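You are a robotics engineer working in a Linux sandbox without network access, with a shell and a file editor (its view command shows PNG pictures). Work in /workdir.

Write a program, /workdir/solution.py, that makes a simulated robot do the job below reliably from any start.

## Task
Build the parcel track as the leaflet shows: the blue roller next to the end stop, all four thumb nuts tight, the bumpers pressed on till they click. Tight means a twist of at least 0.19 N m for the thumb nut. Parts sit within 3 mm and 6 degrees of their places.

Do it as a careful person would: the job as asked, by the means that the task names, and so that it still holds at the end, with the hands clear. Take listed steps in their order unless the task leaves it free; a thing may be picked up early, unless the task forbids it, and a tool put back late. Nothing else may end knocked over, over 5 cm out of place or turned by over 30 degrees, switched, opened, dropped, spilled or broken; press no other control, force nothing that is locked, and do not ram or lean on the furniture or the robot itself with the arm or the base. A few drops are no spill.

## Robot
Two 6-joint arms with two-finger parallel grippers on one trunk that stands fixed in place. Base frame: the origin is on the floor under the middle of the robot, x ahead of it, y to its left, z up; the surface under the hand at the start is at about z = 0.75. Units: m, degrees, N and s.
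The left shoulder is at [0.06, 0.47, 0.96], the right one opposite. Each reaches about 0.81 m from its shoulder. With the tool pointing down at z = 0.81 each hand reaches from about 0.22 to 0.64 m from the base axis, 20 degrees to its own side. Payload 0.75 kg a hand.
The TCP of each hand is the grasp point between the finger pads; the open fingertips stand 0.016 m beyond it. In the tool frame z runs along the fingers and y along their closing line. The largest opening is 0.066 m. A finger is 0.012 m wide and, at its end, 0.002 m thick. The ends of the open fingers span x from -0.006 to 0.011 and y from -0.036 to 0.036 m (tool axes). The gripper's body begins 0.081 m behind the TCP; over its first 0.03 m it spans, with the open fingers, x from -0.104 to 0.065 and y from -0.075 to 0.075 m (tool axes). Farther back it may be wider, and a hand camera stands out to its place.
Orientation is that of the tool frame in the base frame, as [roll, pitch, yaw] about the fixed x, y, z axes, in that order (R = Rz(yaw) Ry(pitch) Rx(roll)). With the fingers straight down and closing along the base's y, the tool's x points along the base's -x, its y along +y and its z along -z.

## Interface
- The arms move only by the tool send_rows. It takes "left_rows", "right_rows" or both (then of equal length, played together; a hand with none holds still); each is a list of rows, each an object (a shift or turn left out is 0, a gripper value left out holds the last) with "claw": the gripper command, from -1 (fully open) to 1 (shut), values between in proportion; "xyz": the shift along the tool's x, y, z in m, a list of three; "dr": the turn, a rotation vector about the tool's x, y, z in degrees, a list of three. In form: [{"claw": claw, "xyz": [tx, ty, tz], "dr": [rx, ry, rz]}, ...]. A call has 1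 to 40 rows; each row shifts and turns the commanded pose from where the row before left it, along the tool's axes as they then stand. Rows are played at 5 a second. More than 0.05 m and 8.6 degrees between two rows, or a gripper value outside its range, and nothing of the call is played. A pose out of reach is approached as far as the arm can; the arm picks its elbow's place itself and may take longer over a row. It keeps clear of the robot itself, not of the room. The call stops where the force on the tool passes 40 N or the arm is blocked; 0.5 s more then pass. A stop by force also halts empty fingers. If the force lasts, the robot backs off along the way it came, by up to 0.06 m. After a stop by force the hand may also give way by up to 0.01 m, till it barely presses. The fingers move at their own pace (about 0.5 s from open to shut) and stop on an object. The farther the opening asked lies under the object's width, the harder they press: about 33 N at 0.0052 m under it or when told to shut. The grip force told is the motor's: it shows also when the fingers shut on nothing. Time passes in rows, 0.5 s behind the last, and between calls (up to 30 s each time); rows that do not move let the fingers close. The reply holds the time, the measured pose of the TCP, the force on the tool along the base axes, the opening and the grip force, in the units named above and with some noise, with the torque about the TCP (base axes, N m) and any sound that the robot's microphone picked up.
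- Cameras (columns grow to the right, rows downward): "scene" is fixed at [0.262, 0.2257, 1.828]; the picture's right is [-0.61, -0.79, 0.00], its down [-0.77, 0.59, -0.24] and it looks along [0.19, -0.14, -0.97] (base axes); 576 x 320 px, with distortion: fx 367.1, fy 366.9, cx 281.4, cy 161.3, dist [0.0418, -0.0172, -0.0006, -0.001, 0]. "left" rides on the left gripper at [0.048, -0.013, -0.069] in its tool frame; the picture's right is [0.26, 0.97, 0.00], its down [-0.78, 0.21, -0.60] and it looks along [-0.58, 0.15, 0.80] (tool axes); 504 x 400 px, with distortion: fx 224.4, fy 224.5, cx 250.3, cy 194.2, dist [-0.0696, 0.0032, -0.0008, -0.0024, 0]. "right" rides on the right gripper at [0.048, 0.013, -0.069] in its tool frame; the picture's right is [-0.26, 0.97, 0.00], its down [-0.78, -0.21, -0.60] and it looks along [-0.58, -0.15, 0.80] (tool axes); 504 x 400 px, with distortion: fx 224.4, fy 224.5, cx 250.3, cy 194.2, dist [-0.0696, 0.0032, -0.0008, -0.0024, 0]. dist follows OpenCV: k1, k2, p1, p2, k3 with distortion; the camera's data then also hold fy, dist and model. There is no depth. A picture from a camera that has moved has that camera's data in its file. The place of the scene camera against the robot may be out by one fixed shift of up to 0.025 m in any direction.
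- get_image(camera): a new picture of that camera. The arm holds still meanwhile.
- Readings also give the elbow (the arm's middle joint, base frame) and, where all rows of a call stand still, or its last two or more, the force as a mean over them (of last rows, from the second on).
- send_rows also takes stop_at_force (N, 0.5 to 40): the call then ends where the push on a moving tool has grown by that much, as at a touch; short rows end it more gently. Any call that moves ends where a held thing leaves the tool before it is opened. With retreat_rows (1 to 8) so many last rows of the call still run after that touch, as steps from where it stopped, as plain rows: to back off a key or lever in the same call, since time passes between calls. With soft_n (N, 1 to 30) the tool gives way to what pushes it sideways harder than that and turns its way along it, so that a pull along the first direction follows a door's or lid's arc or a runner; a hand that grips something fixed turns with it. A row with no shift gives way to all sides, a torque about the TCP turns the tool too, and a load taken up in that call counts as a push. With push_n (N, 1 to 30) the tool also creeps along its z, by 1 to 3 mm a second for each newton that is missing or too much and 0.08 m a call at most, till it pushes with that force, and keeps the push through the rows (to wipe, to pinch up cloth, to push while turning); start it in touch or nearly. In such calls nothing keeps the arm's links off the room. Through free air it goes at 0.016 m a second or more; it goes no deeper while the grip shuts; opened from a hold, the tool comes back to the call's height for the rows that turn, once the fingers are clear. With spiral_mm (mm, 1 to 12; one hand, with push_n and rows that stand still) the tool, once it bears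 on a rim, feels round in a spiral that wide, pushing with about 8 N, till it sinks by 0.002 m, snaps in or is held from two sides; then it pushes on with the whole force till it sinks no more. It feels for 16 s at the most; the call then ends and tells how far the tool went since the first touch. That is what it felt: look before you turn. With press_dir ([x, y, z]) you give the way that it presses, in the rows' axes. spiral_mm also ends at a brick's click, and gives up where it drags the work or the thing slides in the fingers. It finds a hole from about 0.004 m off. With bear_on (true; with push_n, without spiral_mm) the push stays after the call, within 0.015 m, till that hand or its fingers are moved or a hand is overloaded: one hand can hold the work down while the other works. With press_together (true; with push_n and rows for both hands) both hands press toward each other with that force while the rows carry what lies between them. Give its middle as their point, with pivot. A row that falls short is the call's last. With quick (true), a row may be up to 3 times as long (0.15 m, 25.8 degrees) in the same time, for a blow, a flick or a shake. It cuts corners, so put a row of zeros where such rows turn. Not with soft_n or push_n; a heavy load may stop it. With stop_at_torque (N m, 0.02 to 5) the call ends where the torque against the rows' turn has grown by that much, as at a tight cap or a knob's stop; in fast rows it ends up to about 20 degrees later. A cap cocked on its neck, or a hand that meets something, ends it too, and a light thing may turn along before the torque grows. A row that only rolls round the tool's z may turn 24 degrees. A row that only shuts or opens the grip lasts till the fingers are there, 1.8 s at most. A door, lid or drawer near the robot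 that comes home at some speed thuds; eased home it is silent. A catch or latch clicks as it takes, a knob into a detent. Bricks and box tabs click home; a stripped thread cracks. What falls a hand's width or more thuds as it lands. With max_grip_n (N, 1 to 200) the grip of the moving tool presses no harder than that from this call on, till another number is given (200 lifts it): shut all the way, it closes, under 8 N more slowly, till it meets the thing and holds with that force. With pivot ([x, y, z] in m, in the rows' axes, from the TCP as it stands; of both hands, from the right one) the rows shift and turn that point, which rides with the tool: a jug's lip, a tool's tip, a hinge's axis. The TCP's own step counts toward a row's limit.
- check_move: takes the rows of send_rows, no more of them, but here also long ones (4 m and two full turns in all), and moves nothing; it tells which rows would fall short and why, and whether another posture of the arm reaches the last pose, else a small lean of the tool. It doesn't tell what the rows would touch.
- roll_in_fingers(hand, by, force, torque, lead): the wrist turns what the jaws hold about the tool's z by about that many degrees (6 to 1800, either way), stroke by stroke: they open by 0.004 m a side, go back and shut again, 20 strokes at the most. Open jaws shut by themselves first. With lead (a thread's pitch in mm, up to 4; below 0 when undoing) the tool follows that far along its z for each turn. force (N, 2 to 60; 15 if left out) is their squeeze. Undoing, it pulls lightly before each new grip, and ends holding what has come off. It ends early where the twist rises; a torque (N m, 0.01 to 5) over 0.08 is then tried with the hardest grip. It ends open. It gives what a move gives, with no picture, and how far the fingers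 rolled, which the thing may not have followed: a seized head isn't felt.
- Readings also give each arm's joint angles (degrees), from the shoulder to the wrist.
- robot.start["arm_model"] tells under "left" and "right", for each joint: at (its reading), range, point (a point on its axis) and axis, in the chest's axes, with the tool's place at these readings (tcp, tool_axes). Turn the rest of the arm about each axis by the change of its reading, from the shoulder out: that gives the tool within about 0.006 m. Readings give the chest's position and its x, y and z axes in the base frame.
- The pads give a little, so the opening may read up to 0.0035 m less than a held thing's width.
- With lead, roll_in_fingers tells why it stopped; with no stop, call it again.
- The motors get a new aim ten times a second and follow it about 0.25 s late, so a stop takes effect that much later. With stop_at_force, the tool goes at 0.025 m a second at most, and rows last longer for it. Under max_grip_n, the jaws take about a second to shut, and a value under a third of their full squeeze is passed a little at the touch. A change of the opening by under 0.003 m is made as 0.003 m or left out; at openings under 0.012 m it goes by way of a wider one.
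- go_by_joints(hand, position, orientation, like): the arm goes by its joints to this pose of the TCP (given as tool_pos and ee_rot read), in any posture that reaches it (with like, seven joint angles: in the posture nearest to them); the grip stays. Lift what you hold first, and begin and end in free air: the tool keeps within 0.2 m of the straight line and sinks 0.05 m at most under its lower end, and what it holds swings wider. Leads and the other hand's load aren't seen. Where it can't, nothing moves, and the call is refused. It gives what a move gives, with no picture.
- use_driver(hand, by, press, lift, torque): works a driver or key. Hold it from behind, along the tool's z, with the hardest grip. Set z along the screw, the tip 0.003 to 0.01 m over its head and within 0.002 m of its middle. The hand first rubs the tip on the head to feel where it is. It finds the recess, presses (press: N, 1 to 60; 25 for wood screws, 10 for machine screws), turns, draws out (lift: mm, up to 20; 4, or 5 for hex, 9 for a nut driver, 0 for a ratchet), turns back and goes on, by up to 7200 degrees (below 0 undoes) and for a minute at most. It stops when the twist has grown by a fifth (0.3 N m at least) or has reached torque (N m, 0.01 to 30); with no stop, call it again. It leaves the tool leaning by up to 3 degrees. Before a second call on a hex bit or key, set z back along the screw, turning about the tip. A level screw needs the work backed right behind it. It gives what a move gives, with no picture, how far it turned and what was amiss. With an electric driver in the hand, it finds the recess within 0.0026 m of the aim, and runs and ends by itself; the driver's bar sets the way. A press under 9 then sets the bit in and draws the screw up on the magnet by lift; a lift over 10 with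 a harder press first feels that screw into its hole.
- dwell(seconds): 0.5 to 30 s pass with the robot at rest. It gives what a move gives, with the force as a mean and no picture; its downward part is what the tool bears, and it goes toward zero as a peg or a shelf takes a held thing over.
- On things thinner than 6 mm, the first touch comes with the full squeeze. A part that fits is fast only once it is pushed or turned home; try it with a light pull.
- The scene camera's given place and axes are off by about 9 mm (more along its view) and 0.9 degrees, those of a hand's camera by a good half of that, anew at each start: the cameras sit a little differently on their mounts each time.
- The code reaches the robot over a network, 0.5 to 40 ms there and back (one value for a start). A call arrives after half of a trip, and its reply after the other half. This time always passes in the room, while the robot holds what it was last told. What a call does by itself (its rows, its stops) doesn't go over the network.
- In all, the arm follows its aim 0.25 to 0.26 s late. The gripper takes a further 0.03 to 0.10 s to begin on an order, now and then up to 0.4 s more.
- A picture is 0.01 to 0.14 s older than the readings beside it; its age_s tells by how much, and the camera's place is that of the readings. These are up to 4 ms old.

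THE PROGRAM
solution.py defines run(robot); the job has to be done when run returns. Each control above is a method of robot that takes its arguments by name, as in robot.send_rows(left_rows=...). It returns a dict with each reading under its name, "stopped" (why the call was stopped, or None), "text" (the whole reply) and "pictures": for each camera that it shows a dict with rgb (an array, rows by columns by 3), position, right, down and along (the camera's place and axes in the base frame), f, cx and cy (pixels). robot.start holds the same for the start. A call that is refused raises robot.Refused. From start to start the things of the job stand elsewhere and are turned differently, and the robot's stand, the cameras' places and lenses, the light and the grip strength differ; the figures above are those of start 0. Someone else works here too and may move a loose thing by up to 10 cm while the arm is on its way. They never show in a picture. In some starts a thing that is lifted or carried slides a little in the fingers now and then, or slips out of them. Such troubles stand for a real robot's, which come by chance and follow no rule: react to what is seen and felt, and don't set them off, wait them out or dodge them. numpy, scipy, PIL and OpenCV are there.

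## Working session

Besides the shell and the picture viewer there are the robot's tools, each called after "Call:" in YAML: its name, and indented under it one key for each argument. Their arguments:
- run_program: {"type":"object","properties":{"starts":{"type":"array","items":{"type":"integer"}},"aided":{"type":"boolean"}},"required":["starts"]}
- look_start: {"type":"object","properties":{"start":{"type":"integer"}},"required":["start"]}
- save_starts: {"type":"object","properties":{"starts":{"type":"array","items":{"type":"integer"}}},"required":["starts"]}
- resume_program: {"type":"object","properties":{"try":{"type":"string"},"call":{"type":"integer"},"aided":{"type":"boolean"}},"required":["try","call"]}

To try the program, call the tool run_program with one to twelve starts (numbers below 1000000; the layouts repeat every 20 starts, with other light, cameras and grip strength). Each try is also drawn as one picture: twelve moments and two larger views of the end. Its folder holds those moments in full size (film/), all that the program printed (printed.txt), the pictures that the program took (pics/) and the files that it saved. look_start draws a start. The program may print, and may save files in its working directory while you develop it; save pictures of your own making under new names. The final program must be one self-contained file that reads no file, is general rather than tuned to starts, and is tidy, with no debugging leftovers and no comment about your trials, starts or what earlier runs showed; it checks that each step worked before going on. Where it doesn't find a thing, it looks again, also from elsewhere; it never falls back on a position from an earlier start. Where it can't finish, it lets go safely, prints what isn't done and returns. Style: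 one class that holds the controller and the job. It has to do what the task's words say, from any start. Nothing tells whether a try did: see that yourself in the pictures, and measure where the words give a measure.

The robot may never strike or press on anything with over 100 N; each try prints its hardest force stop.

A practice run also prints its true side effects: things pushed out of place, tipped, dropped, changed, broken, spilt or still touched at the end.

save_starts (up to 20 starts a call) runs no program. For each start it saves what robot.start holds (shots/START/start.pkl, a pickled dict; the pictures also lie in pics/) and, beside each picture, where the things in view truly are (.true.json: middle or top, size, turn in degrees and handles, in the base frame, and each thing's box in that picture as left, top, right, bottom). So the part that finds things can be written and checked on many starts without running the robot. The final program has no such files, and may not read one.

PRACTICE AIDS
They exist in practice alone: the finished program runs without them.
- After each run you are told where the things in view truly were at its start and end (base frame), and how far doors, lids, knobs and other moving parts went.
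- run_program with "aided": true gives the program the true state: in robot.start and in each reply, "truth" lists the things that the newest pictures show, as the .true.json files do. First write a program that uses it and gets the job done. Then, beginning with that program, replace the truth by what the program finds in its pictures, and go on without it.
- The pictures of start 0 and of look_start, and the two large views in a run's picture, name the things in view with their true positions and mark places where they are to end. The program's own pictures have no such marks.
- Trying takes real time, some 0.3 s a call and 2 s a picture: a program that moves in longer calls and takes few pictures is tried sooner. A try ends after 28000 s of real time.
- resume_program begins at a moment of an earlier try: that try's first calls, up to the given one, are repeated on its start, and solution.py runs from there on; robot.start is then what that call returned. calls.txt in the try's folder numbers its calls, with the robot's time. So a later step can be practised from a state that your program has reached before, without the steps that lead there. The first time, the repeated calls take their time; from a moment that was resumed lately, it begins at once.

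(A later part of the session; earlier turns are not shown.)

```bash
cd /workdir && cat src/g_zflow.py src/x_dev.py src/d_parts.py; cat mk.sh sm.py lg.sh mo.py
```

```text
    # ------------------------------------------------------------ the job

    def fit_long(self, name, seat):
        """Put a roller, the end stop or a guide into its seat; a guide slides down its studs by itself."""
        kind = self.bodies[name]["kind"]
        entry = dict(stop=STOP_DEPTH, guide=STUD_TOP).get(kind, ROLLER_ENTRY)
        drop = 0 if kind != "guide" else 0.014 if seat[0, 3] > 0 else 0.004
        hand = self.fetch(name, self.where("frame") @ raised(seat, drop))
        heights = [entry - drop - 0.004, 0.0035]
        self.thread(hand, name, raised(seat, drop), entry - drop, heights[heights[0] < 0.006:])
        self.release(hand, name, "frame", self.where("frame") @ seat)
        self.confirm(hand, name, seat)
        self.park(other(hand))

    def steps(self):
        """The kinds of parts with their seats, in the leaflet's order."""
        slots = [pose((0, y, -0.008)) for y in SLOT_Y]
        roller = self.choose("steel", 0)
        near = sum(self.plan("left", roller, [self.where("frame") @ slot])[0] < 3.5 for slot in slots[:6])
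        return ([("steel", slot) for slot in slots[:near][::-1] + slots[near:6]]
                + [("blue", slots[6]), ("stop", pose((0, STOP_Y, 0.031 - STOP_DEPTH)))]
                + [("guide", pose((x, 0, 0.007), turn(EZ, 90))) for x in (RAIL_X, -RAIL_X)]
                + [("nut", pose((x, y, 0.023))) for y in (-STUD_Y, STUD_Y) for x in (RAIL_X, -RAIL_X)]
                + [("bumper", pose((x, PEG_Y, 0.011))) for x in (RAIL_X, -RAIL_X)])

    def loose(self, *kinds):
        return [name for name in self.parts(*kinds) if not self.bodies[name]["fitted"]]

    def choose(self, kind, attempt):
        """The part to fit next; one that was left unfinished on the frame comes first."""
        for dip in (0.92, 0.75, 0.98):
            if not self.loose(kind):
                self.survey()
                self.seek(kind, dip=dip)
        middle = carry(self.where("frame"), (RAIL_X if kind == "guide" else -0.15, 0, 0))
        names = sorted(self.loose(kind), key=lambda name: np.linalg.norm(self.where(name)[:3, 3] - middle))
        if not names:
            raise RuntimeError(f"no {KINDS[kind]['title']} is to be found")
        return next((name for name in names if self.bodies[name]["parent"]), names[attempt % len(names)])

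    def fit(self, kind, seat, attempt):
        """One try at filling a seat."""
        for hand in HANDS:
            if self.adrift[hand]:
                self.park(hand)
        dict(nut=self.fit_nut, bumper=self.fit_bumper).get(kind, self.fit_long)(self.choose(kind, attempt), seat)
        self.jostle()

    def accomplish(self, kind, seat):
        for attempt in range(7):
            try:
                if attempt:
                    self.let_go()
                    self.survey()
                return self.fit(kind, seat, attempt)
            except (RuntimeError, self.robot.Refused) as trouble:
                reason = str(trouble)
        raise RuntimeError(reason)

    def let_go(self):
        """Put down what the hands hold, or leave it where it sticks, and take them out of the way."""
        for hand in sorted(HANDS, key=lambda h: self.held[h] is not None):
            name, low = self.held[hand], self.where(hand)[2, 3] < RAIL_TOP + 0.08
            self.relax(hand)
            if not name or not self.holds(hand, name):
                if name:
                    self.held[hand], self.bodies[name]["lost"] = None, True
                self.jaws(hand, self.opening[hand] + 0.01)
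            elif low and self.round(name) and not self.comes_up(hand):
                self.release(hand, name, "frame", pose(self.where(name)[:3, 3]))
                low = False
            if low:
                self.glide(hand, raised(self.where(hand), 0.035), 0.006)
            if self.held[hand]:
                self.set_down(hand, name)
            self.park(hand)

    def build(self):
        try:
            self.prepare()
            for kind, seat in self.steps():
                self.accomplish(kind, seat)
        except (RuntimeError, self.robot.Refused) as trouble:
            print(f"Stopped: {trouble}.")
        try:
            self.let_go()
        except (RuntimeError, self.robot.Refused) as trouble:
            print(f"The hands are not clear: {trouble}.")
        for kind, shape in KINDS.items():
            missing = shape["count"] - len(self.parts(kind)) + len(self.loose(kind))
            if missing:
                print(f"Not fitted: {missing} x {shape['title']}.")
import pickle,time
np.set_printoptions(precision=4,suppress=True,linewidth=170)
NAMES={'steel roller':'steel','brake roller':'blue','side guide':'guide','thumb nut':'nut','entry bumper':'bumper','end stop':'stop'}
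STD='clock,tool_pos,ee_rot,contact_force,torque,opening,gripper_force,joint angles,elbow,chest position,chest axes,truth,mean force,right joints allow a turn about the tool\'s z of,left joints allow a turn about the tool\'s z of,'.split(',')
def mmdeg(d): return '[%s|%s]'%(' '.join('%.1f'%(x*1e3) for x in d[:3]),' '.join('%.1f'%np.degrees(x) for x in d[3:]))
class Dev(ParcelTrack):
    def __init__(s,robot,state=None):
        s.n=0;s.truth=[];s.moves=[];s.sends=[];s.logf=open('log.txt','w');s.calls=0
        class R:
            start=robot.start;Refused=robot.Refused
            def __getattr__(_,k):
                def f(**kw):
                    r=getattr(robot,k)(**kw);s.calls+=1;s.truth=r.get('truth',s.truth)
                    if k=='get_image': s.raw=r['pictures'][kw['camera']]
                    else:
                        ex=[l for l in r['text'].split('\n') if l.split(':')[0].replace('left_','').replace('right_','') not in STD]
                        if ex or r['stopped']: s.log('  TEXT',k,ex,r['stopped'])
                    return r
                return f
        if state: s.adrift=dict.fromkeys(HANDS,False);s.frame_seen=False;s.__dict__.update(state);s.robot=R();s.moves=[];s.sends=[]
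        else: super().__init__(R())
    def checkpoint(s,tag):
        d={k:v for k,v in s.__dict__.items() if k not in('robot','logf','moves','sends','raw')};d['last']={k:v for k,v in s.last.items() if k!='pictures'}
        pickle.dump(d,open('ck_%s.pkl'%tag,'wb'));s.log('CHECKPOINT',tag)
    def believe(s,hand,aim):
        if hand in s.aim: s.log('  BELIEVE',hand,np.round(np.degrees(aim-s.aim[hand]),1))
        super().believe(hand,aim)
    def log(s,*a): print('%d %.0f'%(s.calls,s.last['clock']),*a,file=s.logf,flush=True)
    def picture(s,eye):
        v=super().picture(eye);s.n+=1;v['n']=s.n
        im=(255*(v['rgb']/np.percentile(v['rgb'],99)).clip(0,1)**.7).astype(np.uint8)[:,:,::-1]
        v['im']=cv2.resize(im,None,fx=2,fy=2,interpolation=cv2.INTER_CUBIC);s.flush(v)
        pickle.dump(dict(raw=s.raw,eye=eye,truth=s.truth,state={k:getattr(s,k) for k in('q','opening','held','mount','aim')},cov=s.cov.astype(np.float32),bodies={k:{a:b for a,b in d.items() if a!='solids'} for k,d in s.bodies.items()}),open('v%03d.pkl'%s.n,'wb'))
        return v
    def flush(s,v): cv2.imwrite('v%03d.jpg'%v['n'],v['im'] if v['name'][0]=='s' else v['im'][::-1,::-1])
    def err(s,name):
        k=s.bodies[name].get('kind');p=s.where(name)[:3,3]
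        c=[np.array(t['centre']) for t in s.truth if NAMES.get(t['name'])==k]
        return np.round((p-min(c,key=lambda c:np.linalg.norm(c-p)))*1e3,1) if c else ''
    def tru(s,name):
        k=s.bodies[name].get('kind');p=s.where(name)[:3,3];c=[t for t in s.truth if NAMES.get(t['name'])==k]
        return {a:b for a,b in min(c,key=lambda t:np.linalg.norm(np.array(t['centre'])-p)).items() if a not in('box','name','size')} if c else None
    def measure(s,v,name,*a,**k):
        t=time.process_time();r=super().measure(v,name,*a,**k);f=v['fit']
        s.log('  v%03d'%v['n'],v['name'][0],name,'ok' if r else 'NO','%.2f'%f['share'],f['count'],mmdeg(f['twist']),'far %.1f'%f.get('far',0),'SHIFTED' if v['shifted'] else '',s.err(name) if 'kind' in s.bodies[name] else '','%.1fs'%(time.process_time()-t))
        for p,g in zip(f.get('pixels',[]),f.get('good',[])): cv2.circle(v['im'],tuple(np.round(((p+.5)*2-.5)*16).astype(int)),18,((0,255,0) if name=='frame' else (255,255,0)) if g else (0,0,255),-1,cv2.LINE_AA,4)
        s.flush(v);return r
    def drive(s,hand,path,free=True,claw=None,pause=0):
        q0=s.q[hand];way=s.lead(hand,path)[1];super().drive(hand,path,free,claw,pause)
        s.moves.append((hand,q0,path[-1],s.aim[hand],s.q[hand],way,len(path),free,s.held[hand],s.last[hand+'_contact_force']))
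        s.log('    drive',hand[0],len(path),mmdeg(difference(s.where(hand),s.tool_at(hand,path[-1]))),np.round(np.degrees(s.q[hand]-path[-1]),2),way.astype(int),'F',s.last[hand+'_contact_force'])
    def send(s,hand,aims,claws=None,free=True):
        q0=s.q[hand];a0=s.aim[hand];super().send(hand,aims,claws,free)
        s.sends.append(dict(hand=hand,q0=q0,a0=a0,aims=aims,q=s.q[hand],F=s.last[hand+'_contact_force'],T=s.last[hand+'_torque'],t=s.last['clock'],call=s.calls,held=s.held[hand],op=s.opening[hand]))
    def fit(s,kind,seat,attempt):
        if not attempt: s.k=getattr(s,'k',0)+1
        s.log('STEP',s.k,kind,seat[:3,3],attempt)
        try: super().fit(kind,seat,attempt)
        except RuntimeError as e:
            import traceback;s.log('FAIL',s.k,kind,e,[f.name for f in traceback.extract_tb(e.__traceback__) if f.name not in('f','fit')]);s.fails=getattr(s,'fails',0)+1
            if s.fails>7: raise SystemError('too many')
            raise
        s.checkpoint('%02d'%s.k)
    def let_go(s):
        try: super().let_go()
        except RuntimeError as e:
            import traceback;s.log('FAIL','let_go',e,[f.name for f in traceback.extract_tb(e.__traceback__) if f.name not in('f','fit')]);raise
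    def twist(s,hand):
        r=super().twist(hand);n=[n for n in s.parts('nut') if 'turned' in s.bodies[n] and np.linalg.norm(s.where(n)[:3,3]-s.where(hand)[:3,3])<.04]
        s.log('    tw %.2f'%r,'turned %.0f'%s.bodies[n[0]]['turned'] if n else '',s.last[hand+'_torque'],s.last[hand+'_contact_force'],s.opening[hand]);return r
    def look(s,eye,name,wary=True):
        r=super().look(eye,name,wary)
        if 'turned' in s.bodies[name] and s.bodies[name]['parent']=='frame': s.log('    NUT',s.tru(name),'%.0f'%s.bodies[name]['turned'],'at',np.round(s.where(name)[:3,3],4))
        return r
    def dump(s):
        pickle.dump(s.sends,open('sends.pkl','wb'))
        pickle.dump(s.moves,open('moves.pkl','wb'))
        for h in HANDS: s.log(h,'offset',np.round(np.degrees(s.bodies[h]['offset']),2),'base',mmdeg(difference(s.where(h+' base'),shoulder(h))),'mount',mmdeg(difference(s.bodies[h+' camera']['pose'],s.mount[h])))
        if 'frame' in s.bodies: s.log('frame',mmdeg(difference(s.where('frame'),np.eye(4))))
def traced(n):
    def f(s,*a,**k):
        s.log('>',n,*[x for x in a if isinstance(x,(str,float,int))]);r=getattr(ParcelTrack,n)(s,*a,**k)
        if n=='plan' and r[1] is not None: s.log('  plan %.1f'%r[0],'grasp',np.round(r[1][:3,3]*1e3),'tool z',np.round((r[2]@r[1])[:3,2],2),'q',np.round(np.degrees(s.solve(a[0],r[2]@r[1]))))
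        if n in('jaws','press','relax'): s.log('    op',s.opening[a[0]],s.last[a[0]+'_gripper_force'],'F',s.last[a[0]+'_contact_force'],s.last[a[0]+'_torque'],'at',np.round(s.where(a[0])[:3,3],4))
        if n in('height_over','misfit'): s.log('    '+n+' %.1f'%(r*1e3))
        if n=='face': s.log('    face',a[0],*(('dist %.0f'%(1e3*np.linalg.norm(carry(r,s.mount[a[0]][:3,3])-a[1])),np.round(r[:3,:3]@LINE_OF_SIGHT,2),np.round(np.degrees(s.q[a[0]]))) if r is not None else ('NONE',)))
        if n=='sits': s.log('    sits',r,np.round(1e3*(np.abs(carry(inverse(a[1])@inverse(s.where('frame'))@s.where(a[0]),s.ends(a[0])))-np.abs(s.ends(a[0]))).ravel(),1))
        if n=='spanner': s.log('  spanner',r[0],'lean %.1f'%np.degrees(np.arccos(-r[1][2,2])),r[1][:3,3],*s.arc(r[0],carry(s.where('frame'),a[1][:3,3]),r[1],s.relief([a[0]])))
        if n.startswith('fit_'): s.log('DONE',a[0],s.tru(a[0]))
        return r
    setattr(Dev,n,f)
for n in 'fetch grip find_fingers find_frame learn_arm spot plan pick insert thread line_up release jaws press relax park height_over travel hand_over fit_long fit_nut fit_bumper screw start_nut take spanner sits confirm face survey seek push_home seize comes_up set_down'.split():
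    if hasattr(ParcelTrack,n): traced(n)
def run(robot):
    import base64,zlib
    s=Dev(robot,pickle.loads(zlib.decompress(base64.b64decode(STATE))) if 'STATE' in globals() else None)
    try: experiment(s)
    except Exception:
        import traceback;print(traceback.format_exc().splitlines()[-1]);s.log(traceback.format_exc())
    s.dump()
# ---------------------------------------------------------------- the kit

# Colours of each material's top and flank in a picture whose mat is as bright as given here.
PAINT = dict(mat=((100, 114, 110), (73, 76, 73)), table=((150, 142, 105), (100, 95, 70)),
             wood=((140, 110, 70), (95, 75, 48)), robot=((35, 35, 35), (30, 30, 30)),
             rail=((145, 153, 156), (65, 72, 73)), floor=((69, 75, 78), (32, 37, 36)),
             chrome=((190, 192, 192), (135, 138, 138)),
             steel=((185, 190, 190), (135, 140, 140)), peg=((130, 136, 134), (93, 97, 95)),
             black=((35, 38, 38), (35, 38, 38)), blue=((63, 107, 175), (38, 62, 100)),
             guide=((200, 170, 60), (125, 105, 35)), hole=((60, 50, 15), (60, 50, 15)),
             nut=((43, 45, 47), (36, 38, 40)), bore=((11, 12, 13), (11, 12, 13)),
             bumper=((194, 99, 45), (165, 84, 38)), stop=((155, 60, 51), (135, 50, 42)))

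# The frame's origin is its middle at the height of the rails' tops; x runs across it and y along it.
MAT, MAT_TOP, RAIL_TOP = ((-0.25, 0.124), (-0.44, 0.44)), 0.758, 0.804
RAIL_X, STUD_Y, PEG_Y, STOP_Y = 0.076, 0.115, 0.184, -0.182
SLOT_Y = 0.046 * np.arange(3, -4, -1)
STUD_TOP, PEG_TOP, FLOOR, STOP_DEPTH, ROLLER_ENTRY = 0.0235, 0.017, -0.0365, 0.026, 0.021

# Heights over its seat at which a nut meets the stud and its thread, the thread's pitch, and the twist asked for.
NUT_ENTRY, THREAD, PITCH, TIGHT = 0.0095, 0.006, 0.001, 0.19


def frame_solids():
    bottom, groove = MAT_TOP - RAIL_TOP, -0.012
    solids = [box((-0.068, 0.068), (-0.2, 0.2), (bottom, FLOOR), "floor")]
    for x in (-RAIL_X, RAIL_X):
        xs = (x - 0.008, x + 0.008)
        sides = [[(0.2, groove), (0.2, 0)]]
        for y in SLOT_Y:
            sides += [[(y + s * 0.0047, groove), (y + s * 0.0047, -0.004), (y + s * 0.0063, 0)] for s in (1, -1)]
        sides += [[(STOP_Y + s * 0.0036, groove), (STOP_Y + s * 0.0036, -0.003), (STOP_Y + s * 0.0055, 0)]
                  for s in (1, -1)] + [[(-0.2, groove), (-0.2, 0)]]
        solids += [polyhedron([(a, b, c) for a in xs for b, c in first + second], "rail")
                   for first, second in zip(sides[::2], sides[1::2])]
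        solids += [box(xs, (-0.2, 0.2), (bottom, -STOP_DEPTH), "rail"),
                   box(xs, (STOP_Y + 0.0036, 0.2), (-STOP_DEPTH, groove), "rail"),
                   box(xs, (-0.2, STOP_Y - 0.0036), (-STOP_DEPTH, groove), "rail"),
                   box(np.sign(x) * np.array([0.0845, 0.087]), (STOP_Y - 0.012, STOP_Y + 0.012), (bottom, 0), "rail")]
        solids += [cylinder((x, y, 0), (x, y, STUD_TOP), 0.0025, "steel", step=0.0015) for y in (-STUD_Y, STUD_Y)]
        solids.append(cylinder((x, PEG_Y, 0), (x, PEG_Y, PEG_TOP), 0.0037, "peg", rims=(0,), step=0.0015))
    return solids


def bench_solids():
    """Mat, table and the ledge behind them, in the axes that the frame has at first."""
    top = MAT_TOP - RAIL_TOP
    return [box(*MAT, (top - 0.008, top), "mat", edges=False),
            box((-0.272, 0.15), (-0.8, 0.8), (top - 0.05, top - 0.008), "table", edges=False),
            box((0.124, 0.133), (-0.44, 0.44), (top, top + 0.026), "wood", edges=False)]


def roller_solids(paint):
    return [cylinder((-0.0642, 0, 0), (0.0642, 0, 0), 0.013, paint, step=0.002),
            cylinder((-0.066, 0, 0), (0.066, 0, 0), 0.0108, paint, sides=False, step=0.001),
            cylinder((-0.0662, 0, 0), (0.0662, 0, 0), 0.0093, "black", sides=False, step=0.0015),
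            cylinder((-0.0828, 0, 0), (0.0828, 0, 0), 0.0039, "chrome", step=0.0015)]


def bore(x, top, radius, paint):
    return cylinder((x, 0, top - 0.002), (x, 0, top + 0.00005), radius, paint, rims=(1,), sides=False, step=0.001)


# Each part has its origin in its middle, its length along x and its width, between the fingers, along y.
# It looks the same when turned about spins, and counts as found where its template matches with that score.
KINDS = dict(
    stop=dict(title="end stop",
              solids=[box((-0.0824, 0.0824), (-0.0024, 0.0024), (-0.0304, 0.0304), "stop")],
              count=1, size=(0.166, 0.006, 0.062), spins=None, score=0.64),
    guide=dict(title="side guide",
               solids=[box((-0.155, 0.155), (-0.0075, 0.0075), (-0.007, 0.007), "guide")]
               + [bore(x, 0.007, 0.0037, "hole") for x in (-STUD_Y, STUD_Y)],
               count=2, size=(0.31, 0.015, 0.014), spins=None, score=0.66),
    blue=dict(title="blue roller",
              solids=roller_solids("blue"), count=1, size=(0.166, 0.026, 0.026), spins=EX, score=0.6),
    steel=dict(title="steel roller",
               solids=roller_solids("chrome"), count=6, size=(0.166, 0.026, 0.026), spins=EX, score=0.53),
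    bumper=dict(title="bumper",
                solids=[cylinder((0, 0, -0.01), (0, 0, 0.008), 0.0139, "bumper", step=0.001),
                        cylinder((0, 0, -0.011), (0, 0, 0.01), 0.012, "bumper", sides=False, step=0.001),
                        cylinder((0, 0, 0.01), (0, 0, 0.011), 0.008, "bumper", rims=(1,), sides=False, step=0.001)],
                count=2, size=(0.028, 0.028, 0.022), spins=EZ, score=0.78),
    nut=dict(title="thumb nut",
             solids=[cylinder((0, 0, -0.003), (0, 0, 0.008), 0.0126, "nut", step=0.001),
                     cylinder((0, 0, -0.0035), (0, 0, 0.009), 0.0116, "nut", sides=False, step=0.001),
                     cylinder((0, 0, -0.009), (0, 0, -0.0035), 0.0065, "wood", rims=(0,), step=0.001),
                     bore(0, 0.009, 0.0032, "bore")],
             count=4, size=(0.025, 0.025, 0.018), spins=EZ, score=0.78))


def variants(kind, step=1.0):
    """Turns that leave a part looking the same and that a grasp may make use of."""
    if kind in ("nut", "bumper"):
        return [pose(rotation=turn(EZ, a)) for a in np.arange(0, 360, 10 * step)]
    rolls = np.arange(-36, 37, 4 * step) if kind in ("steel", "blue") else [0]
    return [pose(rotation=turn(EZ, a) @ turn(EX, b)) for a in (0, 180) for b in rolls]


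def grasp(kind, lean, offset=0.0, roll=0.0):
    """The tool's pose on a part: leaning along it, offset from its middle and rolled about its length."""
    height, depth, lowest = dict(steel=(0, 0.007, -0.008), blue=(0, 0.007, -0.008), stop=(0.021, 0.008, 0.011),
                                 guide=(0, 0.005, -0.0045), nut=(0.003, 0.007, -0.005),
                                 bumper=(0.002, 0.008, -0.006))[kind]
    if roll:
        depth, lowest = 0.008, -1
    R = turn(EY, -lean) @ DOWN
    T = pose((offset, 0, height) - R @ (0.0025, 0, 0.016 - depth), R)
    T[2, 3] += max(0, lowest - carry(T, FINGERTIP)[:, 2].min())
    return pose(rotation=turn(EX, roll)) @ T


def level(T, kind):
    """The pose of a part that lies flat, with the heading and place that T has."""
    heading = np.arctan2(T[1, 0], T[0, 0]) if kind not in ("nut", "bumper") else 0.0
    return pose(T[:3, 3], about_z(heading))


#!/bin/bash
# mk.sh experiment.py [checkpoint.pkl]
cd /workdir; cat src/a_geom.py src/c_vision.py src/b_arm.py src/d_parts.py src/e_core.py src/f_job.py src/g_*.py src/x_dev.py $1 > solution.py 2>/dev/null
[ -n "$2" ] && python3 -c "
import base64,zlib,pickle,sys
b=open('$2','rb').read();print('\nSTATE=%r'%base64.b64encode(zlib.compress(b)).decode());print('resume at call',pickle.loads(b)['calls'],file=sys.stderr)" >> solution.py
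python3 -c "import ast;ast.parse(open('solution.py').read())"
#!/usr/bin/env python3
# compact summary of runs: sm.py 019 [start...]
import sys,glob,re
for d in sorted(glob.glob('/workdir/runs/%s_start*'%sys.argv[1])):
    st=d.split('start')[-1]
    if sys.argv[2:] and st not in sys.argv[2:]: continue
    L=open(d+'/log.txt').read().split('\n');out=[];cnt={};last=0
    for l in L:
        w=l.split()
        if len(w)<3 or not w[0].isdigit(): continue
        if w[2]=='DONE': out.append('%s%s+%d'%(w[3][:2],w[4],int(w[0])-last));last=int(w[0])
        elif w[2]=='CHECKPOINT' and w[3]=='00': last=int(w[0])
        elif w[2]=='FAIL': out.append('\n   FAIL@%s %s\n   '%(w[0],re.sub(r'stopped in row \d+ \(\w+ hand\): |; the commanded pose is now the measured one|\(the readings are from after the stop\)','',' '.join(w[3:]))[:170].replace("'","")))
        elif w[2]=='TEXT':
            t=re.sub(r"'stops so far: [^']*',? ?",'',l.split('TEXT',1)[1]);t=re.sub(r'[-\d.]+','#',t)
            if '[]' in t and 'None' in t or 'snap' in t: continue
            t=re.sub(r'.*\(row #: (.*?);.*',r'\1',t);t=re.sub(r'.*hand\): ','',t)[:50];cnt.setdefault(t,[]).append(w[0])
        elif 'SHIFTED' in l: cnt.setdefault('shifted',[]).append(w[0]+w[4][:2])
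    print('==',st,' '.join(out))
    for k,v in cnt.items(): print('    *',k.strip(),len(v),' '.join(v[:6]))
#!/bin/bash
# lg.sh run from to : compact log between call numbers
awk -v a=$2 -v b=$3 '$1+0>=a && $1+0<=b' runs/$1/log.txt | grep -vE "> (plan|travel|height_over|jaws|relax|park)" | sed -E 's/ \[[-0-9. ]+\] \[[-01 ]+\] F/ F/; s/ +/ /g; s/ [0-9.]+s$//' | cut -c1-${4:-150}
#!/usr/bin/env python3
# mo.py scale cols run_start:n,n,n ...
import sys,cv2,numpy as np
sc=float(sys.argv[1]);cols=int(sys.argv[2]);ims=[]
for a in sys.argv[3:]:
    d,ns=a.split(':');r,st=d.split('_')
    for n in ns.split(','):
        im=cv2.imread(f'/workdir/runs/{r}_start{st}/v{int(n):03d}.jpg');im=cv2.resize(im,(int(1008*sc),int(800*sc)) if im.shape[1]==1008 else (int(1008*sc),int(560*sc)),interpolation=cv2.INTER_AREA)
        im=np.pad(im,((0,int(800*sc)-im.shape[0]),(0,0),(0,0)));cv2.putText(im,st+':'+n,(5,18),0,.6,(0,255,255),2);ims.append(im)
while len(ims)%cols: ims.append(ims[0]*0)
cv2.imwrite('/workdir/v/m.png',np.vstack([np.hstack(ims[i:i+cols]) for i in range(0,len(ims),cols)]))
```

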